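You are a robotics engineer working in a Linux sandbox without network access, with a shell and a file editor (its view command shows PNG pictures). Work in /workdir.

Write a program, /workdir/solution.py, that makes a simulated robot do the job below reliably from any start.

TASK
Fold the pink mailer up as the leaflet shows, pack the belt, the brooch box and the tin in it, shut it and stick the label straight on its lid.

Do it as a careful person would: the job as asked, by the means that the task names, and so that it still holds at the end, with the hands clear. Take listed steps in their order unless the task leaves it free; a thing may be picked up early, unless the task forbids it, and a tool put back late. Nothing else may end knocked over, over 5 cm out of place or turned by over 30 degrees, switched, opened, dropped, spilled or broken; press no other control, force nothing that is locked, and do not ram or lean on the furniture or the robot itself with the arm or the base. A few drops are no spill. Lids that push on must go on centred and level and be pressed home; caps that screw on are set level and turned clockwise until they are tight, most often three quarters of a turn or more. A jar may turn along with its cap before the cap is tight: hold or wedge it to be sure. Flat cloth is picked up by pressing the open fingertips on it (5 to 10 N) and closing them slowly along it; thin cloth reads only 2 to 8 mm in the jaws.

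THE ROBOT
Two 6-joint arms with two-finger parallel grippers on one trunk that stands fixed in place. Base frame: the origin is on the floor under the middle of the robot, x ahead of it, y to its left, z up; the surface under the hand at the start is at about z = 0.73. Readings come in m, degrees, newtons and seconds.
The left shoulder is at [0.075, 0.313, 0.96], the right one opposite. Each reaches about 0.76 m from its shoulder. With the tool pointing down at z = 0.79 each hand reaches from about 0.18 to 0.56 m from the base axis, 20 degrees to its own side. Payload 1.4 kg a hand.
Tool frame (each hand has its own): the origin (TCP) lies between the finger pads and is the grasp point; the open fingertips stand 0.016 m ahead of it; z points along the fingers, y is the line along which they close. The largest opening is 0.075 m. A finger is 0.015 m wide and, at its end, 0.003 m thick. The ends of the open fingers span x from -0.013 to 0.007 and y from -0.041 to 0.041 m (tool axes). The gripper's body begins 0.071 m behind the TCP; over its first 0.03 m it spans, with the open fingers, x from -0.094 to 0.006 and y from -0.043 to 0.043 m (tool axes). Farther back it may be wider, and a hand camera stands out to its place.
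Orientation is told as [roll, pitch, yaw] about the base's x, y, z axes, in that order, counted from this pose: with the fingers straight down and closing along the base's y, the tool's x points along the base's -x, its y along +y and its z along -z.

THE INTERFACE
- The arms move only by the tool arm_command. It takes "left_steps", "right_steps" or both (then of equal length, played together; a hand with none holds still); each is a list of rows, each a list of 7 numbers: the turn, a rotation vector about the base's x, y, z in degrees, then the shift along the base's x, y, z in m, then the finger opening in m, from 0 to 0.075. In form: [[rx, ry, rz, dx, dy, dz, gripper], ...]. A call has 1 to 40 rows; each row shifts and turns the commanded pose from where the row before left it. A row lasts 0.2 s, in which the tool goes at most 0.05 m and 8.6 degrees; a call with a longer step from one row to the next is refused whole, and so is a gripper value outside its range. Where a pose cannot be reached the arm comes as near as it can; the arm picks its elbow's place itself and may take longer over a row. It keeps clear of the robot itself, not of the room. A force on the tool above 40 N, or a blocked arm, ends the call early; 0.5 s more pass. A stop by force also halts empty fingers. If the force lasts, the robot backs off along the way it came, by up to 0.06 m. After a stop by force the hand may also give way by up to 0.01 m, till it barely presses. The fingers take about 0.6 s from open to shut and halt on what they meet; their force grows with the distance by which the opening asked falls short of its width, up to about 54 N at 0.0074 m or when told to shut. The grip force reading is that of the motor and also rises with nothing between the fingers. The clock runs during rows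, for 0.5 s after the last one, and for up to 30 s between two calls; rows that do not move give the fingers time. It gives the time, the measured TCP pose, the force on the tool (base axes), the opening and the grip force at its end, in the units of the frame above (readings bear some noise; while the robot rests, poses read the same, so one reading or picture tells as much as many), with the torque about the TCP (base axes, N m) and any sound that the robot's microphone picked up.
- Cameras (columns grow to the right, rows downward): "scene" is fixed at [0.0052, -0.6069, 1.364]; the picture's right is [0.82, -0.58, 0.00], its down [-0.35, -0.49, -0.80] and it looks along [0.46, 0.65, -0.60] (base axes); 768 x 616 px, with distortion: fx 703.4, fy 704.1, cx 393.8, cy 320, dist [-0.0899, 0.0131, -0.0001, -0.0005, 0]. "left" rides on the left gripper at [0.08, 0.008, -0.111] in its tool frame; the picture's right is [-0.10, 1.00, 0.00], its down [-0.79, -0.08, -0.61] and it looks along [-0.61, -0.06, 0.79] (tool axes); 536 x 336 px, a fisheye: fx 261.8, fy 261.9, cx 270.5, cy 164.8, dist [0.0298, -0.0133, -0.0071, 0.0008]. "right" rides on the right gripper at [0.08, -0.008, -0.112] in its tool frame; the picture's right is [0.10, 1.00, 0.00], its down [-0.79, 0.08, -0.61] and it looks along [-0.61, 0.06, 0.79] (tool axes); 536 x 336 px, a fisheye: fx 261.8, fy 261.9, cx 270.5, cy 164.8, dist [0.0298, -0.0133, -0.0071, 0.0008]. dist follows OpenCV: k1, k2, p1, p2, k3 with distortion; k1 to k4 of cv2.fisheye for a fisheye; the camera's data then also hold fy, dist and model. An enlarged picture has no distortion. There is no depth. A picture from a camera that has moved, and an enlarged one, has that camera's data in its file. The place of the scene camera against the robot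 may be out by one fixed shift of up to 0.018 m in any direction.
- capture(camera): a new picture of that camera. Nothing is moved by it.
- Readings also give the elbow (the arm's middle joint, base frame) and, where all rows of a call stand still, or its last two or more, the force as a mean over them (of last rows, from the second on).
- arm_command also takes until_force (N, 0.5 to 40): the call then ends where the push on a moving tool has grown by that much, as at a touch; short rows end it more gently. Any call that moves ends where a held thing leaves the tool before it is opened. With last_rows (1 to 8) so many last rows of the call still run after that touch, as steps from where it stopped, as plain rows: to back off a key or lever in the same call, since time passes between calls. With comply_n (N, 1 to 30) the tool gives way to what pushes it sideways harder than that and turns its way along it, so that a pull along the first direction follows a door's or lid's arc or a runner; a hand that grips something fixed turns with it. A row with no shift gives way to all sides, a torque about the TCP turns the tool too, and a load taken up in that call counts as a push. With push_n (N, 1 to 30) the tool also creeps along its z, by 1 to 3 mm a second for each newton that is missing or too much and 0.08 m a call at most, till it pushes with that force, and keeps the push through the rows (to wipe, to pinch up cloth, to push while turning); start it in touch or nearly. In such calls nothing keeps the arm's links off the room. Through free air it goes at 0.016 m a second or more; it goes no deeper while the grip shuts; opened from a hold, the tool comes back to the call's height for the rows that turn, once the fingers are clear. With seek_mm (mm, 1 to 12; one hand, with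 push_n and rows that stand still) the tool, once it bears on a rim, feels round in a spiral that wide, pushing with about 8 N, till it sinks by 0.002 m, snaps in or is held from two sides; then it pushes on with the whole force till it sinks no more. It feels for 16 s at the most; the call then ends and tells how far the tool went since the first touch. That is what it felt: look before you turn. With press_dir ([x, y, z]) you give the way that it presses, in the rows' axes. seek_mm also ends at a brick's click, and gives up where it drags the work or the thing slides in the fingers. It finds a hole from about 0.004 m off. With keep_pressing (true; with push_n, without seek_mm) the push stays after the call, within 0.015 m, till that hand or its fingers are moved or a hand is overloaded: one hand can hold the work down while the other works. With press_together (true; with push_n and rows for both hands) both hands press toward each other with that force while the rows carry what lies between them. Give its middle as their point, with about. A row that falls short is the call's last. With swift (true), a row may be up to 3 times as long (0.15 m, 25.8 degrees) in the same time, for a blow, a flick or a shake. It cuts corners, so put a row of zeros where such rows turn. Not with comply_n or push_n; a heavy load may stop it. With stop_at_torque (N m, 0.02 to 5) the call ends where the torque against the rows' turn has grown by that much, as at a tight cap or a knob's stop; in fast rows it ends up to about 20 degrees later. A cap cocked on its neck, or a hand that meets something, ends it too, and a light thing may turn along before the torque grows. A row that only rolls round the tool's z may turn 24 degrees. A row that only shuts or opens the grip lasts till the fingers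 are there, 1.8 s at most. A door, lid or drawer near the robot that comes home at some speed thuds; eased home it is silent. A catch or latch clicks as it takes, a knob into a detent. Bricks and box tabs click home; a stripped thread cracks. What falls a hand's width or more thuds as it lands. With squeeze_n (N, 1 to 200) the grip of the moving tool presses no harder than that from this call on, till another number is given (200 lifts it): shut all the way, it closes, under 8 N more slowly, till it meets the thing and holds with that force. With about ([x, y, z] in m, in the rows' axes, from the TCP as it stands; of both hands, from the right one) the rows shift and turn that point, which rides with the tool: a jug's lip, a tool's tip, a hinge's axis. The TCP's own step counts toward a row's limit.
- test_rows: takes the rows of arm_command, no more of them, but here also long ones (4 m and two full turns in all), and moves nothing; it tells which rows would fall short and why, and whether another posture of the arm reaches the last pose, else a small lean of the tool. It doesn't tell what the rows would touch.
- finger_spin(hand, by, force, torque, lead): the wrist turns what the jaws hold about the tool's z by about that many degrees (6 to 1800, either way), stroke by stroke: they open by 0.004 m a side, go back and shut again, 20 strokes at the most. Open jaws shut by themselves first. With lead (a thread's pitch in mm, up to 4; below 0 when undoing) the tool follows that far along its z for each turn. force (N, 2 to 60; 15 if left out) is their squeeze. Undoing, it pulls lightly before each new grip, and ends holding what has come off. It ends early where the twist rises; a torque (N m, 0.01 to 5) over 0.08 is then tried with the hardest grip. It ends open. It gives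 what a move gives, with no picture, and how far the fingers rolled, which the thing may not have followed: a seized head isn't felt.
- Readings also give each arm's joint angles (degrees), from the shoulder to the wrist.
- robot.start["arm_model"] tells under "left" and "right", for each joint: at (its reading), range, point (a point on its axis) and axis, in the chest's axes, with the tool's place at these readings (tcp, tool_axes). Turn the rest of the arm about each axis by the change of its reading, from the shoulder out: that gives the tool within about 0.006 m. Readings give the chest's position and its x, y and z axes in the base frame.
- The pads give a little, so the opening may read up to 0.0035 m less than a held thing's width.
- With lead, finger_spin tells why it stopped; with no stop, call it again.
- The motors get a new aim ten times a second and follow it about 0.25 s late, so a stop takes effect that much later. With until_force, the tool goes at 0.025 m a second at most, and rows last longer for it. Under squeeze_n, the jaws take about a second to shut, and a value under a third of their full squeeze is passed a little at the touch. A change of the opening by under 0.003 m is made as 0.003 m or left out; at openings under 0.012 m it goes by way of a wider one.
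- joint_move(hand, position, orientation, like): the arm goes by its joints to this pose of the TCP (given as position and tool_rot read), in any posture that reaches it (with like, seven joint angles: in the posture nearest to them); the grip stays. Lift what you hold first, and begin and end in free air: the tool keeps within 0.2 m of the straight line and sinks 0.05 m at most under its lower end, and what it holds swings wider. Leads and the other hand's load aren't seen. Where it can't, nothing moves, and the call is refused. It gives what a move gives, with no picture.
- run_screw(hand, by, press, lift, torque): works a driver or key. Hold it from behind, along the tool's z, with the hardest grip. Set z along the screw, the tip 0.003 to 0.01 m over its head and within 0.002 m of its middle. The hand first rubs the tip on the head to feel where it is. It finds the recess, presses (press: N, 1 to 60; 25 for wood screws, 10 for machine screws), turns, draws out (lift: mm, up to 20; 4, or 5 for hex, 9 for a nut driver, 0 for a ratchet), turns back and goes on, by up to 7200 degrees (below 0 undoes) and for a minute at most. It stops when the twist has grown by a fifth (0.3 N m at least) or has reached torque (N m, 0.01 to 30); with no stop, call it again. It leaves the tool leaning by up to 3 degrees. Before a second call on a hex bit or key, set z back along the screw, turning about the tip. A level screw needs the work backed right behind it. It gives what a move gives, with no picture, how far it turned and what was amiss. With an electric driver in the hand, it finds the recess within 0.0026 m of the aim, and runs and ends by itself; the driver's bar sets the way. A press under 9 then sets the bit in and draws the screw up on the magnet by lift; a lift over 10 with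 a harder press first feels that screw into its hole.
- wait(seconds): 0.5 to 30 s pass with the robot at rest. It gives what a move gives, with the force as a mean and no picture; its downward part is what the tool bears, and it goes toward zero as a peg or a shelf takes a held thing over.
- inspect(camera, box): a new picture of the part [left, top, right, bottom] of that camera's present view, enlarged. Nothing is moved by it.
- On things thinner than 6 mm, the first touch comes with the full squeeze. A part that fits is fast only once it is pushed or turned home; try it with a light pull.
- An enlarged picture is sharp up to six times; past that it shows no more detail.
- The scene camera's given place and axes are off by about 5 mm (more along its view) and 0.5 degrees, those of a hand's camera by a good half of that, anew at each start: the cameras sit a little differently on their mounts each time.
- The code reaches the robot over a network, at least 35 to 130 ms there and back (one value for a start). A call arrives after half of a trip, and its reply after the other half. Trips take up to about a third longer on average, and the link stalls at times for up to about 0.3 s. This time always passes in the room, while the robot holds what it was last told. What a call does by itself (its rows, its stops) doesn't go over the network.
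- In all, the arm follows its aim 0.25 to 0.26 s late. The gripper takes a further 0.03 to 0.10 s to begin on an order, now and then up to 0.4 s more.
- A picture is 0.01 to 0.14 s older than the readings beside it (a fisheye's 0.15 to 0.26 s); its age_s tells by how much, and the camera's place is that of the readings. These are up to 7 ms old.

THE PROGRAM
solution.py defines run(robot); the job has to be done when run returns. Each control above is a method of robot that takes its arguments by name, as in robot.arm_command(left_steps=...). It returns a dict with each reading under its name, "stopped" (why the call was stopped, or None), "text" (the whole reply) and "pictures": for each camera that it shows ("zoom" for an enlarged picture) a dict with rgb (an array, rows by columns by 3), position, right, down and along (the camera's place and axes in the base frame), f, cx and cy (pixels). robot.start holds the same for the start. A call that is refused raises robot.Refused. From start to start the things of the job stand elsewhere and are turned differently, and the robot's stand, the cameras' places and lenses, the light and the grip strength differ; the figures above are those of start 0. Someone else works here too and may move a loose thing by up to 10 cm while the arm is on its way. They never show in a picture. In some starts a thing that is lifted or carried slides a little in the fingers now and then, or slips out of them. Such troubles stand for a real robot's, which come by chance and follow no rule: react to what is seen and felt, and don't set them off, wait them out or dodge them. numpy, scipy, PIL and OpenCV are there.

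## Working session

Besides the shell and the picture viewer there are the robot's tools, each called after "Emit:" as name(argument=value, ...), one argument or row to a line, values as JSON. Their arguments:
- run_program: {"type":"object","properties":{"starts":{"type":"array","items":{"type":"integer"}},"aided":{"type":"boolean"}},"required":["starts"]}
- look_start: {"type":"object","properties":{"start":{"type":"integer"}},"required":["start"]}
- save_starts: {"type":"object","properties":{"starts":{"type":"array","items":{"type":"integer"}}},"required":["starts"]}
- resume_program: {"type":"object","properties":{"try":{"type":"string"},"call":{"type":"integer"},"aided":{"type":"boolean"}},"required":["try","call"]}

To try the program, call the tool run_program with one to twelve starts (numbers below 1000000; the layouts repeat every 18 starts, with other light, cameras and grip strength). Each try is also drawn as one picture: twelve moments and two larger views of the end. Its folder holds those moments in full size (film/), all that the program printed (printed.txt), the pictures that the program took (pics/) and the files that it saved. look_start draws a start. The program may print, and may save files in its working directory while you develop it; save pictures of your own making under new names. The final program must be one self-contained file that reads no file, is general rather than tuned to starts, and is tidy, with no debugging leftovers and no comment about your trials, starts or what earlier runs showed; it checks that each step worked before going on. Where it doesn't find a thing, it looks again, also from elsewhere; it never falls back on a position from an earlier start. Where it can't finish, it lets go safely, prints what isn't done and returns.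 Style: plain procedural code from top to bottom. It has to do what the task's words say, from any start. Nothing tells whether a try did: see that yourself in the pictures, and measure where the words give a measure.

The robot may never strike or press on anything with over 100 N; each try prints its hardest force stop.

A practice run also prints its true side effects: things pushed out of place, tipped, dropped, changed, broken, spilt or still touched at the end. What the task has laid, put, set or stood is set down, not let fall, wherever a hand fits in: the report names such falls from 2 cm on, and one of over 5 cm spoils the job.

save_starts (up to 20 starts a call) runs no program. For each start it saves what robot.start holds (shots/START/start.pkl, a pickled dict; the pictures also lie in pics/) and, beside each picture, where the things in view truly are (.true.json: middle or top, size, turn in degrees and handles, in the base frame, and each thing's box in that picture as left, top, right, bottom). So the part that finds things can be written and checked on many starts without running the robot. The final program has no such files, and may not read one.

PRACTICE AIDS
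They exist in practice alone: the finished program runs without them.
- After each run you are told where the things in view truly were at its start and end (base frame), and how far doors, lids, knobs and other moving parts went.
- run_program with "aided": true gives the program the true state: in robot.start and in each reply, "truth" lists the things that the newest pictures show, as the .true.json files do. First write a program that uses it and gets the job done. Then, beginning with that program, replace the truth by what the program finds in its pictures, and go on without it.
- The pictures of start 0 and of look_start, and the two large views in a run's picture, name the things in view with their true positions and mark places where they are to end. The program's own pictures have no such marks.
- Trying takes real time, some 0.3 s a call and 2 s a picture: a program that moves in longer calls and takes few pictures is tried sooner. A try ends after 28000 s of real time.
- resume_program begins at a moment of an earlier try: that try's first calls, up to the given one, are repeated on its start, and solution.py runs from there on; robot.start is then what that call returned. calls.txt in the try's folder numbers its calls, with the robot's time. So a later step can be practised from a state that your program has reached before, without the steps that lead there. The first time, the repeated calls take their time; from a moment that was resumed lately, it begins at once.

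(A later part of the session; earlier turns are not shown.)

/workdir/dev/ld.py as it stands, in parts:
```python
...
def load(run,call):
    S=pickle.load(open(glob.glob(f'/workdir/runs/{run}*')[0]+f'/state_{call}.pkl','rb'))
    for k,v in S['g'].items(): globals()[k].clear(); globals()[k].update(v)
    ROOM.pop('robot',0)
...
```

```bash
cd /workdir; cat src/30_model.py src/60_moves.py
```

```text
# ---------------------------------------------------------------- the mailer as hinged panels

CARD = 3.0
TABLE = 730.0
MAILER = dict(place=vec(380, -60, TABLE), yaw=-90.0, folds={})


def circle(x, y, radius, first, last, count):
    return [(x + radius * cos(a), y + radius * sin(a)) for a in np.linspace(first, last, count)]


def mirror(points, sx=1, sy=1):
    """Mirrored points, still anticlockwise."""
    return [(sx * x, sy * y) for x, y in points][::sx * sy]


def edge_samples(lines):
    """Points (x, y, dx, dy) about 4 mm apart along the lines."""
    samples = []
    for line in lines:
        for a, b in zip(np.array(line[:-1], float), np.array(line[1:], float)):
            count = max(1, round(np.linalg.norm(b - a) / 4))
            samples += [[*(a + (b - a) * (i + 0.5) / count), *unit(b - a)] for i in range(count)]
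    return np.array(samples).reshape(-1, 4)


def blank_panels():
    """Each panel's parent, crease, outline and cut edges on the flat blank."""
    panels = {}

    def add(name, parent, crease, outline, cuts):
        panels[name] = dict(parent=parent, crease=vec(*crease, 0), outline=np.array(outline, float),
                            out=np.sign(vec(*crease, 0)), cuts=edge_samples(cuts), hull=ConvexHull(outline).equations)

    slot = [(79.3, 16.8), (79.3, 39.5), (84.3, 39.5), (84.3, 16.8), (79.3, 16.8)]
    rim = [(-85, -114.7), *circle(0, -114.7, 11, 180, 0, 7), (85, -114.7)]
    tuck = [(72.5, 218.5), *circle(52, 253, 20.5, 0, 90, 5)]
    tuck += mirror(tuck, -1)
    ear = [(85, 57), (130.5, 57), (134.3, 61.5), (134.3, 96.8), (109.5, 111.2), (85, 112.4)]
    wing = [(77.5, 117.5), (85, 118.7), (96.7, 124.4), (109.5, 135.4), (120.3, 148.7), (128.6, 162), (128.6, 194),
            (77.5, 212.4)]
    outer = [(88, -55.3), (149.5, -55.3), (149.5, 55.3), (88, 55.3)]
    inner = [(156.5, -51), (214.5, -48.2), (214.5, 48.2), (156.5, 51)]
    add("base", None, (0, 0), [(-88, -54), (88, -54), (88, 54), (-88, 54)],
        [mirror(slot, sx, sy) for sx in (1, -1) for sy in (1, -1)])
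    add("front wall", "base", (0, -54), [(-85, -54), *rim, (85, -54)], [rim])
    add("back wall", "base", (0, 54), [(85, 54), (85, 115), (-85, 115), (-85, 54)], [])
    add("lid", "back wall", (0, 115), [(77.5, 115), (77.5, 218.5), (-77.5, 218.5), (-77.5, 115)], [])
    add("tuck", "lid", (0, 218.5), tuck, [tuck])
    for side, s in SIDE.items():
        add(side + " front ear", "front wall", (85 * s, 0), mirror(ear, s, -1), [mirror(ear, s, -1)])
        add(side + " back ear", "back wall", (85 * s, 0), mirror(ear, s), [mirror(ear, s)])
        add(side + " lid wing", "lid", (77.5 * s, 0), mirror(wing, s), [mirror(wing, s)])
        add(side + " outer wall", "base", (88 * s, 0), mirror(outer, s),
            [mirror([(95, -55.3), outer[1]], s, sy) for sy in (1, -1)])
        add(side + " wall top", side + " outer wall", (149.5 * s, 0),
            mirror([(149.5, -51), inner[0], inner[3], (149.5, 51)], s), [])
        add(side + " inner wall", side + " wall top", (156.5 * s, 0), mirror(inner, s),
            [mirror(inner[:2] + [(214.5, -39)], s, sy) for sy in (1, -1)] + [mirror([(214.5, -16), (214.5, 16)], s)])
    return panels


PANELS = blank_panels()


def panel_frames(mailer):
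    """For each panel (R, t): a point of the flat blank's middle plane lies at R @ point + t."""
    frames = {"base": (turn(mailer["yaw"] * UP), mailer["place"] + CARD / 2 * UP)}
    for name, panel in PANELS.items():
        if panel["parent"]:
            R0, t0 = frames[panel["parent"]]
            R = turn(cross(panel["out"], UP) * mailer["folds"].get(name, 0))
            frames[name] = (R0 @ R, t0 + R0 @ (panel["crease"] - R @ panel["crease"]))
    return frames


def within(outline, points):
    a, b = outline, np.roll(outline, -1, 0)
    x, y = points[:, :1], points[:, 1:2]
    crossing = x < (b[:, 0] - a[:, 0]) * (y - a[:, 1]) / (b[:, 1] - a[:, 1] + 1e-9) + a[:, 0]
    return (((a[:, 1] > y) != (b[:, 1] > y)) & crossing).sum(1) % 2 == 1


def first_hit(frames, eye, points):
    """Where the rays from the eye first meet card: 1 at the points themselves, infinite if nowhere."""
    nearest = np.full(len(points), np.inf)
    for name, (R, t) in frames.items():
        e, q = (eye - t) @ R, (points - t) @ R
        along = (np.sign(e[2]) * CARD / 2 - e[2]) / (q[:, 2] - e[2] + 1e-9)
        met = (along > 0) & within(PANELS[name]["outline"], e + along[:, None] * (q - e))
        nearest = np.where(met, np.minimum(along, nearest), nearest)
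    return nearest


def on_mailer(*point):
    return MAILER["place"] + along_mailer(*point)


def along_mailer(*direction):
    return turn(MAILER["yaw"] * UP) @ vec(*direction)


def in_mailer(point):
    return (point - MAILER["place"]) @ turn(MAILER["yaw"] * UP)


def folded(changes=()):
    """The panels' frames as they are, or as they would be with some folds changed."""
    return panel_frames({**MAILER, "folds": {**MAILER["folds"], **dict(changes)}})


# ---------------------------------------------------------------- room for the hands

def gripper_balls():
    """Rows (x, y, z, radius, finger) that roughly fill the shut gripper, from its fingertips."""
    balls = []
    for z, half in ((-3, 1.6), (-10, 2.3), (-19, 3.4), (-30, 5), (-42, 7.5), (-55, 10.5), (-70, 13.5)):
        far = np.interp(-z, (0, 51, 71), (-6, -55, -94))
        for x in np.linspace(6 - half, far + half, 2 + int((6 - far) / 18)):
            balls += [(x, s * half, z, half, s) for s in (1, -1)]
    balls += [(x, y, -102, 17, 0) for x in (-9, -33, -56, -79) for y in (-27, 0, 27)]
    balls += [(-ROLL_OFFSET, 0, z, 36, 0) for z in (-130, -155, -182)]
    balls += [(x, 0, -140, 12, 0) for x in (5, 30, 55)] + [(84, 0, -135, 24, 0)]
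    return np.array(balls)


GRIPPER = gripper_balls()
RADII = np.r_[GRIPPER[:, 3], 38, [46] * 5]
# The room that each ball should keep from the card, which the fingertips are meant to touch.
CARD_ROOM = np.r_[np.minimum(-0.22 * GRIPPER[:, 2] - 3, 18), [18] * 6]
# Boxes are (middle, yaw, half size).
BODY = [(vec(0, 0, 829), 0.0, vec(155, 480, 21)), (vec(60, 300, 900), 0.0, vec(55, 55, 70)),
        (vec(60, -300, 900), 0.0, vec(55, 55, 70))]
ROOM = {}


def arm_balls(hand, way):
    """Middles of the balls round the gripper, the wrist and the forearm."""
    local = GRIPPER[:, :3] + np.outer(GRIPPER[:, 4], (0, way["gap"] / 2, 0))
    _, _, joint_axes, joints = forward(hand, inverse(hand, way["p"], way["R"])[0])
    motor = joints[..., 4:5, :] - 64 * SIDE[hand] * joint_axes[..., 4:5, :]
    links = vec([0, 0.5, 0.5], [0, 1, 0], [0.2, 0.8, 0], [0.4, 0.6, 0], [0.6, 0.4, 0]) @ joints[..., 2:5, :]
    return np.concatenate([way["p"][..., None, :] + local @ way["R"].swapaxes(-1, -2), motor, links], -2)


def box_gaps(balls, boxes):
    return np.min([np.linalg.norm(np.maximum(np.abs((balls - middle) @ turn(yaw * UP)) - half, 0), axis=-1)
                   for middle, yaw, half in boxes], 0) - RADII


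def hand_gaps(balls, others):
    squares = dot(balls, balls) + dot(others, others)[:, 0] - 2 * balls @ others.T
    return (np.sqrt(np.abs(squares)) - RADII).min(-1) - RADII


def card_gaps(balls, frames):
    least = balls[..., 2] - MAILER["place"][2]
    for name, (R, t) in frames.items():
        hull, local = PANELS[name]["hull"], (balls - t) @ R
        aside = np.maximum((local[..., :2] @ hull[:, :2].T + hull[:, 2]).max(-1), 0)
        least = np.minimum(least, np.hypot(aside, local[..., 2]) - CARD / 2)
    return least - RADII


def other(hand):
    return HANDS[1 - HANDS.index(hand)]


def room_gaps(hand, way, beside):
    """For each ball, how far it keeps from the robot, the things about and the other hand's poses beside it."""
    order = as_commanded(hand, way)
    balls, told = arm_balls(hand, way), arm_balls(hand, order)
    gaps = [box_gaps(balls, BODY + list(ROOM.values())), box_gaps(told, BODY)]
    for theirs in beside:
        gaps += [hand_gaps(balls, arm_balls(other(hand), theirs)) - 6,
                 hand_gaps(told, arm_balls(other(hand), as_commanded(other(hand), theirs)))]
    return np.min(gaps, 0)


def crowding(hand, way, shapes, beside=None):
    """How short of room a pose is, or each of an array of them; infinite if it cannot be taken."""
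    order = as_commanded(hand, way)
    joints = np.minimum(inverse(hand, way["p"], way["R"])[1], inverse(hand, order["p"], order["R"])[1])
    short = 20 - room_gaps(hand, way, [ARM[other(hand)]["aim"]] if beside is None else beside)
    balls = arm_balls(hand, way)
    for frames in shapes:
        short = np.maximum(short, CARD_ROOM - card_gaps(balls, frames))
    short = np.maximum(np.concatenate([short, 24 - 2 * joints[..., None]], -1), 0)
    return np.where(short.max(-1) < 18, short.max(-1) ** 2 + 0.2 * (short ** 2).sum(-1), np.inf)


def roomiest(hand, paths, shapes=None, beside=None):
    """Of several paths, the first with enough room, or else the one with the most."""
    best, least = None, np.inf
    for path in paths:
        cost = max(crowding(hand, way, [folded()] if shapes is None else shapes, beside) for way in path)
        if cost < least:
            best, least = path, cost
        if least < 40:
            break
    note("room", hand, least)  #dev
    if best is None:
        raise Failed(f"there is no room for the {hand} hand to work")
    return best


def home(hand, gap=0.0):
    return pose(vec(250, -380 * SIDE[hand], 940), TOOL_DOWN, gap)


def clearance(hand, way):
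    """How far an arm keeps from everything."""
    return np.minimum(card_gaps(arm_balls(hand, way), folded()), room_gaps(hand, way, [ARM[other(hand)]["aim"]])).min(-1)


def travel(hand, goal, rest=1):
    """Go through free air to a pose, by a detour if the straight way in the joints is not clear."""
    start = ARM[hand]["aim"]
    (first, _), (last, margin), (away, _) = (inverse(hand, w["p"], w["R"]) for w in (start, goal, home(hand)))
    if margin < 0:
        raise Failed(f"a place is out of the {hand} arm's reach")
    ends = [(w["p"], min(clearance(hand, w), 25) - 3) for w in (start, goal)]
    chance = np.random.default_rng(0)
    for attempt in range(400):
        pull = min(0.3 + attempt / 16, 1)
        leads = [inverse(hand, w["p"] + pull * (chance.uniform(0, 70) * UP - chance.uniform(0, 90) * w["R"][:, 2]), w["R"])[0]
                 for w in (start, goal)]
        vias = [q + pull * chance.uniform(0, 1) * (away - q) * (1, 1, 1, 1, 1, chance.uniform(0, 1))
                + pull * chance.normal(0, 8, 6) for q in leads]
        vias = [leads[0], *vias, leads[1]] if attempt % 2 == 0 else leads
        corners = [first] + [np.clip(q, JOINT_LOW + 3, JOINT_HIGH - 3) for q in vias if attempt] + [last]
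        joints = np.vstack([np.linspace(a, b, int(np.abs((b - a) / vec(4, 4, 4, 7, 7, 8)).max()) + 2)[1:]
                            for a, b in zip(corners[:-1], corners[1:])])
        p, R = forward(hand, joints)[:2]
        needed = np.minimum(22, np.minimum(*(c + 0.15 * np.linalg.norm(p - end, axis=1) for end, c in ends)))
        if (clearance(hand, pose(p, R, goal["gap"])) > needed).all():
            if not move({hand: [pose(a, b, goal["gap"]) for a, b in zip(p, R)]}, speed=45, spin=8.3, rest=rest):
                raise Failed(f"the {hand} arm met something on its way")
            return
    raise Failed(f"there is no free way for the {hand} arm")


# ---------------------------------------------------------------- how to hold the hand along a stroke

def all_stances():
    """Tool axes in the mailer's frame, about 15 degrees apart, from straight down to nearly level."""
    stances = []
    for tilt, step in ((0, 360), (12, 45), (23, 30), (34, 15), (45, 15), (56, 15), (66, 15)):
        for heading in range(0, 360, step):
            lean = turn(tilt * cross(vec(cos(heading), sin(heading), 0), UP))
            stances += [lean @ turn(spin * UP) @ TOOL_DOWN for spin in range(0, 360, 15)]
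    return np.array(stances)


STANCES = all_stances()
CAMERA_SIDE, JAW_LINE, POINTING = STANCES.transpose(2, 0, 1)


def knot(point, push=(0, 0, 0), folds=(), force=(0, 0, 0), gap=0.0, finger=0, only=True, panel=None):
    """A place, in the mailer's frame, where a fingertip touches a panel while it pushes one way."""
    return dict(point=vec(*point), push=vec(*push), shapes=[folded(f) for f in (folds if isinstance(folds, list) else [folds])],
                force=vec(*force), gap=gap, finger=finger, only=np.broadcast_to(only, len(STANCES)), panel=panel)


def overlap(hand, k, way):
    """How far the fingers would reach through the panel that their tip is to push."""
    (R, t), hull = k["shapes"][0][k["panel"]], PANELS[k["panel"]]["hull"]
    local = (arm_balls(hand, way) - t) @ R
    aside = (local[..., :2] @ hull[:, :2].T + hull[:, 2]).max(-1)
    depth = np.sign(along_mailer(*k["push"]) @ R[:, 2]) * local[..., 2] + CARD / 2
    return np.maximum(np.minimum(depth, 3 - aside) + RADII, 0)[..., np.flatnonzero(GRIPPER[:, 4])].max(-1)


def knot_pose(k, stance):
    """The fingertip stands back from the card by what it measures that way."""
    back = np.abs(k["push"] @ STANCES[stance]) @ (4.5, 1.5 if k["finger"] else 3.0, 0)
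    return pose(MAILER["place"] + (k["point"] - back[..., None] * k["push"]) @ turn(MAILER["yaw"] * UP).T,
                turn(MAILER["yaw"] * UP) @ STANCES[stance], k["gap"], along_mailer(*k["force"]), k["finger"])


def knot_costs(hand, k, beside=None):
    """The stances that can be taken at a knot, how short of room they are, and their joint angles."""
    stances = np.flatnonzero(k["only"])
    way = knot_pose(k, stances)
    q, margin = inverse(hand, way["p"], way["R"])
    stances, q = stances[margin > 3], q[margin > 3]
    way = knot_pose(k, stances)
    cost = crowding(hand, way, k["shapes"], beside) + (4 * overlap(hand, k, way) ** 2 if k["panel"] else 0)
    best = np.argsort(cost)[:min(500, np.isfinite(cost).sum())]
    return stances[best], cost[best], q[best]


def plan(hand, knots, beside=None):
    """Waypoints through the knots, with the hand turned so that it has room and turns little."""
    layers = []
    for k in knots:
        stances, cost, q = knot_costs(hand, k, beside)
        before = None
        if layers and len(stances):
            last, total, last_q, _ = layers[-1]
            cosines = (STANCES[stances].reshape(-1, 9) @ STANCES[last].reshape(-1, 9).T - 1) / 2
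            swing = np.degrees(np.arccos(np.clip(cosines, -1, 1)))
            steps = total + np.where((swing < 25) & (np.abs(q[:, None] - last_q).max(2) < 45), 0.1 * swing ** 2, np.inf)
            before, cost = steps.argmin(1), cost + steps.min(1)
        if not np.isfinite(cost).any():
            note("no plan at", len(layers), k["point"], len(stances))  #dev
            raise Failed(f"there is no room for the {hand} hand to work")
        layers.append((stances, cost, q, before))
    ways, choice = [], layers[-1][1].argmin()
    note("plan", hand, layers[-1][1].min())  #dev
    for k, (stances, _, _, before) in zip(knots[::-1], layers[::-1]):
        ways.insert(0, knot_pose(k, stances[choice]))
        choice = None if before is None else before[choice]
    return ways


# ---------------------------------------------------------------- ways of handling the card

def tool(z, x):
    """Tool axes from directions in the mailer's frame."""
    return axes(along_mailer(*z), along_mailer(*x))


def slanted(tilt, heading, roll=0.0):
    """Tool axes that point down and, by the tilt, along a heading in the mailer's frame (0 is X, 90 is Y)."""
    out = vec(cos(heading), sin(heading), 0)
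    R = tool(sin(tilt) * out - cos(tilt) * UP, -out)
    return turn(roll * R[:, 2]) @ R


def overhang(R, thickness=3.0):
    """How far the lowest corner of a fingertip lies under the middle of its end."""
    return 4.0 * abs(R[2, 0]) + thickness * abs(R[2, 1])


def shifted(way, shift=(0, 0, 0), **changes):
    return {**way, "p": way["p"] + shift, **changes}


def slack(way, rise=0.0):
    return shifted(way, rise * UP, force=np.zeros(3))


def land(hand, way):
    """From above a place, come down gently and then press as the waypoint says."""
    move({hand: slack(way, 5)}, speed=8, rest=0)
    move({hand: [slack(way, -1.5), shifted(way, force=-4 * UP)]}, speed=1.5, push=1, rest=0)
    return move({hand: way}, push=3)


def press_on(hand, way, force):
    travel(hand, slack(way, 25), rest=0)
    land(hand, shifted(way, force=-force * UP))
    show(hand, "press")  #dev


def let_go(hand, rise=25):
    way = ARM[hand]["aim"]
    move({hand: [slack(way), slack(way, 8), slack(way, rise)]}, speed=10, rest=0)


def hold(hand, spots, beside, folds, force=18.0, gaps=(60, 40, 0)):
    """Press the mailer down at one of some spots, out of the way of the other hand and of the coming folds."""
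    best, least = None, np.inf
    for rank, gap in enumerate(gaps):
        level = (np.abs(JAW_LINE[:, 2]) < 0.02) | (gap == 0)
        for x, y in spots:
            k = knot((x, y, CARD), -UP, [{}, *folds], -force * UP, gap, only=level & (POINTING[:, 2] < -0.55))
            stances, cost, _ = knot_costs(hand, k, beside)
            way = knot_pose(k, stances)
            cost = cost + crowding(hand, slack(way, 25), k["shapes"][:1], beside[:1]) + 60 * rank
            cost = cost + 0.01 * np.degrees(np.arccos(-POINTING[stances, 2])) ** 2
            if len(cost) and cost.min() < least:
                best, least = knot_pose(k, stances[cost.argmin()]), cost.min()
    note("hold", hand, least)  #dev
    if best is None:
        raise Failed(f"there is no room for the {hand} hand to hold the mailer")
    press_on(hand, best, force)
```

```bash
cd /workdir; cat exp.py dev/devlib.py devwrap.py build.sh
```

```text
def pry_path(point,normal,side,top,chord,away=4.0,down=16.0,lean=4.0):
    point,normal=on_mailer(*point,0),along_mailer(*unit(normal),0)
    R=axes(-cos(2.3)*UP-sin(2.3)*normal,side*cross(normal,UP))
    A=-int(np.sign(normal@R[:,1])); heel=point+(away-75)*normal+CARD*UP; hinge=cross(normal,UP)
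    def at(lift=0,gap=75,F=0,H=0,share=1,angle=0,**k):
        return dict(pose(heel+lift*UP,turn(angle*hinge)@R,gap,-F*UP-H*normal,A),finger=A*share,**k)
    g=75-away
    return [at(25),at(5),at(F=down,share=0.3),at(gap=g,F=down,H=lean,share=0.3,shut=chord-6),*(at(gap=g-a/12,F=down+2+a/4,H=lean,angle=a,shut=chord-6) for a in np.arange(0,top+1,4.0))]
def pry(hand,point,normal,chord,top=28,squeeze=12,**how):
    path=roomiest(hand,[pry_path(point,normal,s,top,chord,**how) for s in (1,-1)]); A=path[0]['finger']
    travel(hand,path[0],rest=0); move({hand:path[1]},speed=8); settle(hand)
    land(hand,path[2]); show(hand,'land',-A)
    move({hand:path[3]},speed=2,rest=4,squeeze_n=squeeze)
    move({hand:path[4:]},spin=3); snap(hand); show(hand,f'up {read_gap(hand):.1f}',-A)
    ok=read_gap(hand)>chord-2
    w=shifted(path[-1],shut=75); u=shifted(w,force=np.zeros(3))
    move({hand:[w,w,u,shifted(u,8*UP),dict(path[0],p=path[0]['p']+top*0.7*UP)]},speed=8,push=6,squeeze_n=200)
    return ok
def blade(p,psi,s):
    return tool((-s*cos(p)*cos(psi),cos(p)*sin(psi),-sin(p)),(0,-1,0))
def back_path(s,p,psi,p1,psi1,r1):
    def at(th,X,F=0.7):
        r=np.interp(th,(0,30,120,138),(186,188,178,r1)); R=blade(np.interp(th,(50,130),(p,p1)),np.interp(th,(50,130),(psi,psi1)),s)
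        return pose(on_mailer(s*X,54+r*cos(th),max(6,r*sin(th))),R,0,F*along_mailer(0,-sin(th),cos(th)))
    w=at(0,95,F=0)
    return [shifted(w,30*UP),w,at(0,56,F=0),at(10,54),at(20,50)]+[at(th,45) for th in (*range(30,131,10),138)]+[at(142,45,2),at(146,45,3)]
def raise_back(hand):
    s=SIDE[hand]; o=other(hand)
    path=roomiest(hand,[back_path(s,p,psi,p1,psi1,r1) for r1 in (85,105,125) for p in (24,28,32) for psi in (15,25,35) for p1,psi1 in ((55,0),(50,15),(65,15))],shapes=[],beside=[])
    travel(hand,path[0],rest=0)
    hold(o,[(0,-10),(-s*30,-10)],path[:12:3]+path[11:12],[{'back wall':a,'lid':6} for a in (70,86)],force=16)
    move({hand:path[1]},speed=6); settle(hand)
    move({hand:path[2]},speed=4); show(hand,'under')
    move({hand:path[3:12]},speed=10); closeup(); show(hand,'first')
    move({hand:[slack(w) for w in path[11:4:-1]]},speed=12); closeup(); show(hand,'eased')
    let_go(o); MAILER['folds']['back wall']=45
    hold(o,[(-s*170,0),(-s*150,0),(-s*160,-15),(-s*185,-10)],path[6::3]+path[-1:],[{'back wall':a} for a in (70,90,110,125,140,150)],force=16,gaps=(60,45))
    for a,b in((6,12),(12,16),(16,19)):
        move({hand:path[a:b]},speed=10); closeup(); show(hand,'sweep')
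    pause(5); closeup(); show(hand,'dwelt')
    back=[slack(w) for w in path[:8:-1]]
    move({hand:back+[shifted(back[-1],along_mailer(s*70,0,20))]},speed=12)
    let_go(o); MAILER['folds'].update({'back wall':81,'lid':0})
    travel(o,home(o))
def front_path(x,tilt,swing,side,top=152):
    R=slanted(tilt,90+swing,90*side); B=int(np.sign(R[:,1]@along_mailer(0,-1,0)))
    down=unit(along_mailer(0,sin(tilt),-cos(tilt)))
    def at(th,away=0,radial=0,along=0):
        out,ahead=along_mailer(0,-cos(th),sin(th)),along_mailer(0,sin(th),cos(th))
        edge=on_mailer(x,-54,1.5)+60.7*out-1.5*ahead
        depth=np.interp(th,(9,45),(9.5,16))
        p=edge+depth*(down if th<90-tilt else -out)+away*along_mailer(0,-1,0)
        return pose(p,slanted(tilt+np.interp(th,(90,140),(0,14)),90+swing,90*side),np.interp(th,(60,100),(75,30)),-radial*out+along*ahead,B)
    w=at(9,12)
    return [shifted(w,25*UP),w,at(9,1),at(9,0,5)]+[at(th,0,np.interp(th,(20,45),(4,0)),2.5) for th in (*range(15,top-4,6),top)]
def raise_front(hand):
    s=SIDE[hand]; o=other(hand)
    path=roomiest(hand,[front_path(25*s,t,sw*s,side) for t in (25,20,16) for sw in (0,15) for side in (1,-1)],beside=[])
    travel(hand,path[0],rest=0)
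    hold(o,[(10*s,30),(-10*s,30)],path[::4]+path[-1:],[{'front wall':a} for a in (90,120,142)],force=20,gaps=(0,))
    move({hand:path[1]},speed=5); settle(hand); f=path[0]['finger']
    move({hand:path[2:4]},speed=3,push=2); snap(hand); show(hand,'touch',f)
    for a,b in ((4,7),(7,12),(12,20),(20,99)):
        move({hand:path[a:b]},speed=6); snap(hand); show(hand,'sweep',f)
    pause(5); closeup(); show(hand,'dwelt',f)
    back=[slack(w) for w in path[:12:-1]]
    move({hand:back+[shifted(back[-1],45*UP)]},speed=10)
    let_go(o); MAILER['folds']['front wall']=87
    travel(o,home(o))
def pinch_front(hand):
    s=SIDE[hand]
    def path(x,tilt):
        w=pose(on_mailer(s*x,-54,36),slanted(tilt,90+90*s),45)
        return [shifted(w,45*UP),w]
    p=roomiest(hand,[path(x,t) for t in (38,30,22) for x in (38,30)])
    travel(hand,p[0],rest=0); move({hand:p[1]},speed=10); settle(hand)
    move({hand:shifted(p[1],gap=3.0,shut=0)},rest=3,squeeze_n=200); closeup(); show(hand,f'pinched {read_gap(hand):.1f}')
    MAILER['folds']['front wall']=90; bear(hand,10)
def bear(hand,F):
    move({hand:shifted(ARM[hand]['aim'],force=-F*UP)},push=3,rest=0)
def unpinch(hand):
    bear(hand,0); w=ARM[hand]['aim']; w=pose(w['p'],w['R'],30)
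    move({hand:[w,w,shifted(w,(78-in_mailer(w['p'])[2])*UP)]},speed=12,rest=0)
def fold_ear(hand,end,top=160):
    s=SIDE[hand]; name=f'{hand} {end} ear'; e=1 if end=='back' else -1
    R,t=folded()[end+' wall']; M=turn(MAILER['yaw']*UP)
    hinge=in_mailer(R@vec(85*s,e*64,0)+t); X=vec(s,0,0); N=R[:,2]@M
    def at(a,r=40,away=0,F=1.2,rise=0):
        out,push=cos(a)*X+sin(a)*N,-sin(a)*X+cos(a)*N
        p=hinge+r*out-(1.5+away)*push
        return knot(p+rise*UP,push,{name:a},F*push,only=POINTING@push>-0.5,panel=name)
    knots=[at(0,62,12,0,25),at(0,56,12,0),at(0,42,10,0)]+[at(a) for a in np.linspace(0,top,12)]
    path=plan(hand,knots)
    travel(hand,path[0],rest=0); move({hand:path[1:3]},speed=8,rest=0)
    move({hand:path[3:9]},speed=8); closeup(); show(hand,'ear')
    move({hand:path[9:]},speed=8); pause(3); closeup(); show(hand,'ear')
    back=[slack(w) for w in path[:6:-1]]
    move({hand:back+[shifted(back[-1],along_mailer(s*25,0,25))]},speed=12,rest=0)
    MAILER['folds'][name]=92
def rocked(way,s,angle):
    T=turn(angle*along_mailer(0,-s,0)); c=on_mailer(-s*88,0,0)
    return {**way,'p':c+T@(way['p']-c),'R':T@way['R']}
def roll_side(hand):
    s=SIDE[hand]; o=other(hand); X=vec(s,0,0)
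    def d(a): return cos(a)*X+sin(a)*UP
    def shape(a,u=0): return {hand+' outer wall':a,hand+' wall top':u/2,hand+' inner wall':u/2}
    def stroke(f0,i0):
        def way(p,push,a,F,gap=0):
            R=turn(np.interp(a,(20,135,195,240),(i0,23,20,3))*along_mailer(0,s,0))@slanted(np.interp(a,(90,220),(f0,48)),90)
            p=p-push*(1.5+np.abs(along_mailer(*push)@R)@(4.5,1.5,0))
            return pose(on_mailer(*p),R,gap,F*along_mailer(*push),s)
        def lift(a,r,F=0.8): return way(88*X+1.5*UP+r*d(a),d(a+90),a,F)
        def roll(u):
            p=88*X+63*UP+7*d(90+u/2)+38*d(90+u)+vec(0,np.interp(u,(0,120),(0,28)),0)
            return way(p,d(180+u),90+u,1.5,min((94+np.interp(u,(90,140),(12,0))-s*p[0])*np.interp(u,(15,60),(0,1)),75))
        return [shifted(lift(14,158,0),15*UP),lift(14,148,0),lift(14,116,0)]+[lift(a,np.interp(a,(20,90),(116,107))) for a in (22,32,43,54,66,78,90)]+[roll(u) for u in range(15,136,15)]
    path=roomiest(hand,[stroke(f,i) for f in (35,25,45,15) for i in (30,20,40)],[folded(shape(45))]*0+[{k:v for k,v in folded().items() if not (k.startswith(hand) and 'wall' in k)}]); grip=ARM[o]['aim']
    travel(hand,path[0],rest=0)
    move({o:[slack(grip),rocked(slack(grip),s,13)]},spin=2.5); closeup(); show(o,'rocked')
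    move({hand:path[1:3]},speed=8,rest=0)
    move({o:[slack(grip),grip],hand:path[3]},spin=2); closeup(); show(hand,'under',s)
    def at(z,F=0,X=84.5,gap=10,**k): return dict(pose(on_mailer(s*X,32,z),slanted(48,90),gap,-F*UP),**k)
    move({hand:path[4:16]},speed=7,rest=0); show(hand,f'roll {read_gap(hand):.1f}',s)
    move({hand:path[16:]+[at(22,0,79,28)]},speed=5,squeeze_n=6); closeup(); show(hand,f'roll {read_gap(hand):.1f} {heard()}',s)
    move({hand:at(22,0,81,shut=0)},rest=8,squeeze_n=6); closeup(); show(hand,f'shut {read_gap(hand):.1f} {STATE["reply"].get(hand+"_grasp_force")}',s)
    for z,F in((12,12),(11,18),(11,24),(11,24),(11,24)):
        move({hand:at(z,F,shut=0)},speed=3,push=2,rest=5,squeeze_n=6); h=heard(); closeup(); show(hand,f'down {F} {read_gap(hand):.1f} {STATE["reply"].get(hand+"_grasp_force")} {h} {STATE["reply"].get(hand+"_wrist_force")}',s)
        if 'click' in h: break
    expect('click' in h)
    move({hand:at(16,10,shut=0)},speed=2,squeeze_n=200)
    MAILER['folds'].update(shape(90,180)); MAILER['folds'].update({'back wall':88,'front wall':89})
def heard():
    return STATE['reply'].get('heard') or ''
def slide(hand,place,yaw):
    w=ARM[hand]['aim']; T=turn((yaw-MAILER['yaw'])*UP)
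    goal={**w,'p':place+T@(w['p']-MAILER['place']),'R':T@w['R']}
    move({hand:[slack(w),slack(w,2),slack(goal,2),slack(goal),goal]},speed=10,spin=3); MAILER.update(place=place,yaw=yaw)
def nudge_back(hand,top=97):
    s=SIDE[hand]; a0=MAILER['folds']['back wall']
    def at(a,X=100,away=0,F=0.5,sh=None):
        out,push=vec(0,cos(a),sin(a)),vec(0,-sin(a),cos(a))
        return knot(vec(s*X,54,1.5)+125*out-(1.5+away)*push,push,{'back wall':sh or a},F*push,only=POINTING@push>-0.5)
    path=plan(hand,[at(a0,150,15,0),at(a0,125,15,0),at(a0,100,15,0)]+[at(a) for a in np.linspace(a0,top,5)])
    travel(hand,path[0],rest=0); move({hand:path[1:3]},speed=10,rest=0)
    move({hand:path[3:]},speed=8); closeup(); show(hand,'nudged')
    move({hand:[slack(w) for w in path[::-1]]},speed=12); closeup(); show(hand,'left')
    MAILER['folds']['back wall']=82
L,Rr='left','right'
def s_cal(): calibrate(); sync()
def s_pryfront():
    ROOM['feeder']=(vec(453,-326,767),-121,vec(62,62,40))
    for i in range(3):
        ok=pry(Rr,(35,-114.7),(0,-1),61,24); sync()
        if ok: break
def s_front():
    raise_front(Rr); travel(Rr,home(Rr)); sync()
def s_pryback():
    for i in range(3):
        ok=pry(L,(-99,111.6),(0,1),58,28 if i else 20); sync()
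        if ok and i: break
def s_back():
    raise_back(L); travel(L,home(L)); sync()
def s_rears():
    ROOM['tray']=(vec(389,281,741),-86,vec(55,130,11))
    MAILER['folds'].update({'back wall':80,'lid':0,'left back ear':0})
    pinch_front(L); sync(); slide(L,vec(350,-15,MAILER['place'][2]),-90); sync(); fold_ear(Rr,'front'); fold_ear(Rr,'back'); sync()
    if MAILER['folds']['back wall']<74: nudge_back(Rr)
    unpinch(L); travel(L,home(L)); pinch_front(Rr); sync()
def s_lears():
    fold_ear(L,'front'); fold_ear(L,'back'); sync(); nudge_back(L); expect(min(v for k,v in TRUTH.items() if 'ear' in k)>80)
def s_lroll():
    roll_side(L); unpinch(Rr); sync()
def s_rroll():
    roll_side(Rr); unpinch(L); travel(L,home(L)); unpinch(Rr); travel(Rr,home(Rr)); sync(); closeup(130)
STEPS=[s_cal,s_pryfront,s_front,s_pryback,s_back,s_rears,s_lears,s_lroll,s_rroll]

import json, time, pickle
np.set_printoptions(suppress=True,linewidth=200,precision=1)
LOG=open('log.txt','w')
def note(*a):
    print(globals()['WRAP'].n if 'WRAP' in globals() else '',*[round(float(x),1) if isinstance(x,(float,np.floating)) else x for x in a],file=LOG); LOG.flush()
TRUTH={}
def truth(r=None):
    r=r or STATE['reply']; return {t['name'].replace('pink mailer ',''):t for t in r.get('truth',[])}
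def tstr():
    T=truth(); s=''
    if 'pink mailer' in T:
        m=T['pink mailer']; s+=f"M{np.round(1000*vec(*m['centre'])).astype(int)} {m['yaw']:.0f} t{m['tilt']} "
    for k,t in T.items():
        if 'now' in t: TRUTH[k]=t['now']
    return s+' '.join(f"{''.join(w[0] for w in k.split())}={t['now']:.0f}" for k,t in sorted(T.items()) if 'now' in t and abs(t['now'])>0.5)
def show(h,tag='',finger=0):
    r=STATE['reply']; p,R=true_pose(h); w=ARM[h]['aim']
    note(tag,h[0],'aim',in_mailer(w['p']+finger*w['gap']/2*w['R'][:,1]),'is',in_mailer(p+finger*read_gap(h)/2*R[:,1]),tstr())
def snap(*cams):
    for c in cams:
        r=STATE['robot'].capture(camera=c)
        if 'truth' in r: STATE['reply']={**STATE['reply'],'truth':r['truth']}
def closeup(half=260):
    c=dict(STATE['robot'].start['pictures']['scene']); c.update(eye=1000*c['position'],axes=np.array([c['right'],c['down'],c['along']]).T)
    P=on_mailer(0,20,50); u,v=project(c,P); a=half*c['f']/np.linalg.norm(P-c['eye'])
    r=STATE['robot'].inspect(camera='scene',box=[int(max(0,u-a*1.25)),int(max(0,v-a)),int(min(767,u+a*1.25)),int(min(615,v+a))])
    if 'truth' in r: STATE['reply']={**STATE['reply'],'truth':r['truth']}
def use_truth():
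    MAILER['folds'].update({k.replace(' flap',''):t['now'] for k,t in truth().items() if 'now' in t})
def tipzoom(h,finger,half=36):
    r=STATE['robot']; g=read_gap(h)
    c=r.start['pictures'][h]; p0=1000*vec(*r.start[h+'_position']); R0=Rotation.from_euler("xyz", r.start[h + "_tool_rot"], degrees=True).as_matrix() @ TOOL_DOWN
    p0=p0+TIP*R0[:,2]; u,v=project(c,p0+R0@vec(0,finger*g/2,0),1000*c['position'],np.array([c['right'],c['down'],c['along']]).T)
    a=r.inspect(camera=h,box=[int(u-half*1.3),int(v-half),int(u+half*1.3),int(v+half)])
    if 'truth' in a: STATE['reply']={**STATE['reply'],'truth':a['truth']}
def pause(s):
    STATE['reply']=STATE['robot'].wait(seconds=s)

T0={}
def tpose():
    T=truth(); m=T['pink mailer']; c=1000*vec(*m['centre']); return c,m['yaw']
def sync(cam='scene'):
    """dev: follow the true mailer"""
    if cam=='scene': closeup()
    else: snap(cam)
    c,y=tpose(); T=truth()
    if 'label feeder' in T: ROOM['feeder']=(1000*vec(*T['label feeder']['centre']),T['label feeder']['yaw'],vec(62,62,40))
    if not T0:
        m=truth(STATE['robot'].start)['pink mailer']; T0.update(d=MAILER['place']-1000*vec(*m['centre']),y=MAILER['yaw']-m['yaw'])
    p=c+T0['d']; MAILER.update(place=vec(p[0],p[1],MAILER['place'][2]),yaw=y+T0['y']); use_truth(); note('sync',tstr())
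def expect(c): assert c

def run(robot):
    import traceback
    out=open('replies.pkl','wb')
    class W:
        Refused=getattr(robot,'Refused',Exception); n=0
        start=dict(robot.start)
        def __getattr__(s,k):
            def f(**kw):
                W.n+=1
                r=getattr(robot,k)(**kw)
                pickle.dump((W.n,k,kw,r),out); out.flush()
                return r
            return f
    globals()['WRAP']=W; w=W(); first=0
    if RESUME:
        S=pickle.load(open(f'{RESUME[0]}/state_{RESUME[1]}.pkl','rb')); W.n=RESUME[1]; W.start=S['start']
        for k,v in S['g'].items(): globals()[k].clear(); globals()[k].update(v)
        ROOM.pop('robot',0); STATE['robot']=w; first=S['i']
    else: start_arms(w)
    pickle.dump((W.n,'start',{},W.start),out)
    for i,step in enumerate(STEPS+[None]):
        if i<first: continue
        g={k:dict(globals()[k]) for k in('ARM','MAILER','ROOM','STATE','T0','TRUTH','THINGS') if k in globals()}; g['STATE'].pop('robot')
        pickle.dump(dict(i=i,g=g,start=W.start),open(f'state_{W.n}.pkl','wb'))
        note('=====',i,getattr(step,'__name__',''))
        if step is None or i>=STOP: break
        try: step()
        except Exception as e:
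            note('EXC',''.join(traceback.format_exc().splitlines(True)[-8:])); print('FAILED',repr(e)); return
#!/bin/bash
# build.sh [run call]   (STOP=n: stop before step n)
cd /workdir
if [ -n "$1" ]; then R="('$(ls -d /workdir/runs/$1*|head -1)',$2)"; else R=None; fi
(cat src/*.py dev/devlib.py ${EXP-exp.py}; echo; echo "RESUME=$R; STOP=${STOP-99}"; cat devwrap.py) > solution.py
```

```bash
cd /workdir; ls runs | tail -8; cat dev/grip.py; echo; tail -14 runs/043*/log.txt | cut -c1-330; echo; tail -16 runs/048*/log.txt | cut -c1-330
```

```text
041_start13
042_start13
043_start13
044_start13
045_start13
046_start13
047_start13
048_start13
import sys,pickle,glob,numpy as np
f=open(glob.glob(f'/workdir/runs/{sys.argv[1]}*')[0]+'/replies.pkl','rb'); h=sys.argv[2]
while True:
    try: n,k,kw,r=pickle.load(f)
    except EOFError: break
    if k in('arm_command','wait') and int(sys.argv[3])<=n<=int(sys.argv[4]):
        print(n,round(r['time'],1),'gap',r[h+'_finger_gap'],'grip',r[h+'_grasp_force'],'F',r[h+'_wrist_force'],'T',r[h+'_wrist_torque'],'rot',r[h+'_tool_rot'],r[h+'_position'],{a:b for a,b in kw.items() if 'steps' not in a},r.get('heard') or '')

430 ===== 8 s_click
433 pre 18.2 [] l aim [-75.5  32.   24. ] is [-71.2  29.8  24.3] M[365 -67 733] -90 t1 bw=80 fw=88 lbe=91 lfe=92 liw=105 llw=1 low=90 lwt=64 rfe=93 row=1
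436 squeezed 9.1 [] l aim [-78.5  32.   24. ] is [-79.5  30.5  24.2] M[365 -68 733] -90 t1 bw=81 fw=88 lbe=90 lfe=90 liw=116 llw=1 low=90 lwt=64 rfe=93 row=1
439 down 9.1 [] l aim [-78.5  32.   16. ] is [-77.1  32.7  19.1] M[365 -68 733] -90 t1 bw=82 fw=88 lbe=90 lfe=90 liw=115 llw=1 low=90 lwt=65 rfe=93 row=1
442 down 9.1 [] l aim [-78.5  32.   12. ] is [-75.2  33.5  19.8] M[365 -68 733] -90 t1 bw=82 fw=88 lbe=90 lfe=90 liw=110 llw=1 low=90 lwt=70 rfe=93 row=1
445 down 9.1 [] l aim [-78.5  32.   11. ] is [-78.8  31.9  14.7] M[365 -68 733] -91 t1 bw=82 fw=88 lbe=90 lfe=90 liw=104 llw=1 low=90 lwt=76 rfe=93 row=1
448 down 9.5 [('heard', 'click, click'), 'heard: click, click'] l aim [-78.5  32.   11. ] is [-78.1  32.4  14.3] M[364 -68 733] -91 t1 bw=88 fw=88 lbe=89 lfe=90 liw=93 llw=1 low=90 lwt=87 rfe=93 row=1
453 opened l aim [-84.5  32.   16. ] is [-80.1  34.7  18.4] M[364 -68 733] -90 t1 bw=88 fw=88 lbe=90 lfe=90 liw=90 llw=1 low=90 lwt=90 rfe=93 row=1
456 sync M[364 -68 733] -90 t1 fw=88 lbe=90 lfe=90 liw=90 llw=1 low=90 lwt=90 l=1 rfe=93 row=1
459 sync M[363 -67 733] -90 t1 bw=88 fw=88 lfe=90 liw=90 l=1 rfe=93 row=1 rwt=1
460 ===== 9 

445 down 18 8.7 29.9  [-9.3, 3.6, 32.1] l aim [-79.5  32.   11. ] is [-78.4  41.4  26.8] M[350 -21 731] -90 t0 bw=82 fw=90 lbe=90 lfe=90 liw=112 llw=1 low=90 lwt=68 rbe=92 rfe=94
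447 STOP stopped in row 4 (left hand): the force on the tool passed its limit at 40 N (the readings are from after the stop); the commanded pose is now the measured one
448 down 24 8.7 30.5  [-1.1, -0.1, 2.0] l aim [-79.3  43.6  31.3] is [-79.9  43.6  31.3] M[353 -20 733] -90 t1 bw=82 fw=90 lbe=90 lfe=90 liw=111 llw=1 low=90 lwt=69 rbe=92 rfe=94
450 STOP stopped in row 11 (left hand): the force on the tool passed its limit at 42 N (the readings are from after the stop); the commanded pose is now the measured one
451 down 24 8.7 30.1  [0.6, -0.3, 0.6] l aim [-78.2  47.6  30.9] is [-78.8  47.6  30.9] M[357 -21 733] -91 t1 bw=82 fw=89 lbe=90 lfe=90 liw=111 llw=1 low=90 lwt=69 rbe=92 rfe=94
453 STOP stopped in row 12 (left hand): the force on the tool passed its limit at 43 N (the readings are from after the stop); the commanded pose is now the measured one
454 down 24 8.7 30.4  [-0.3, 0.0, 0.8] l aim [-77.9  49.   30.5] is [-78.6  49.   30.5] M[358 -21 732] -90 t0 bw=82 fw=88 lbe=90 lfe=90 liw=110 llw=1 low=90 lwt=70 rbe=92 rfe=94
454 EXC     ~~~~~~~~~^^^
  File "solution.py", line 1195, in roll_side
    expect('click' in h)
    ~~~~~~^^^^^^^^^^^^^^
  File "solution.py", line 1066, in expect
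    def expect(c): assert c
                          ^
AssertionError
```

```bash
cd /workdir; python3 - <<'E'
import pickle,glob
for run,a,b in (('043',440,462),('048',432,470)):
    f=open(glob.glob(f'runs/{run}*/replies.pkl')[0],'rb')
    print(run)
    while True:
        try: n,k,kw,r=pickle.load(f)
        except EOFError: break
        if k=='arm_command' and a<=n<=b:
            st=kw.get('left_steps')
            print(n,len(st or []),{x:y for x,y in kw.items() if 'steps' not in x},[round(1000*s[6],1) for s in st][:3] if st else None,round(1000*st[-1][6],1) if st else None,'gap',r['left_finger_gap'],'F',r['left_grasp_force'],r['left_wrist_force'],r.get('heard'),r['stopped'],r['time'])
E
```

```text
043
441 7 {} [0.0, 0.0, 0.0] 0.0 gap 0.0091 F 5.4 [-2.5, 3.7, 23.5] None None 579.3
444 7 {} [0.0, 0.0, 0.0] 0.0 gap 0.0091 F 5.9 [-3.1, 2.2, 29.7] None None 581.7
447 7 {} [0.0, 0.0, 0.0] 0.0 gap 0.0095 F 6.9 [-4.3, 3.5, 33.4] click, click None 584.1
450 8 {} [0.0, 0.0, 0.0] 0.0 gap 0.0095 F 6.6 [-1.5, 1.1, 0.3] None None 586.7
452 3 {'squeeze_n': 200} [30.0, 30.0, 30.0] 30.0 gap 0.0304 F 0.0 [-0.1, -0.9, -0.6] None None 588.4
455 10 {} [30.0, 30.0, 30.0] 30.0 gap 0.0304 F 0.1 [2.6, -4.5, -1.7] None None 591.5
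458 21 {} [15.0, 0.0, 0.0] 0.0 gap 0.0 F 43.5 [0.5, -0.4, -1.4] None None 596.9
048
433 35 {} [0.0, 0.0, 0.0] 60.9 gap 0.0619 F 0.4 [-1.7, -0.2, 2.8] None None 575.0
435 12 {'squeeze_n': 6} [59.5, 58.1, 56.7] 28.0 gap 0.0258 F 3.1 [-0.3, 1.1, 0.4] None None 578.3
438 9 {'squeeze_n': 6} [0.0, 0.0, 0.0] 0.0 gap 0.0099 F 4.7 [-0.5, 1.5, 2.0] None None 581.6
441 11 {'squeeze_n': 6} [0.0, 0.0, 0.0] 0.0 gap 0.0087 F 30.2 [-8.5, 3.2, 26.5] None None 584.8
444 8 {'squeeze_n': 6} [0.0, 0.0, 0.0] 0.0 gap 0.0087 F 29.9 [-9.3, 3.6, 32.1] None None 587.3
447 8 {'squeeze_n': 6} [0.0, 0.0, 0.0] 0.0 gap 0.0087 F 30.5 [-1.1, -0.1, 2.0] None stopped in row 4 (left hand): the force on the tool passed its limit at 40 N (the readings are from after the stop); the commanded pose is now the measured one 589.1
450 17 {'squeeze_n': 6} [0.0, 0.0, 0.0] 0.0 gap 0.0087 F 30.1 [0.6, -0.3, 0.6] None stopped in row 11 (left hand): the force on the tool passed its limit at 42 N (the readings are from after the stop); the commanded pose is now the measured one 592.3
453 17 {'squeeze_n': 6} [0.0, 0.0, 0.0] 0.0 gap 0.0087 F 30.4 [-0.3, 0.0, 0.8] None stopped in row 12 (left hand): the force on the tool passed its limit at 43 N (the readings are from after the stop); the commanded pose is now the measured one 595.6
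```

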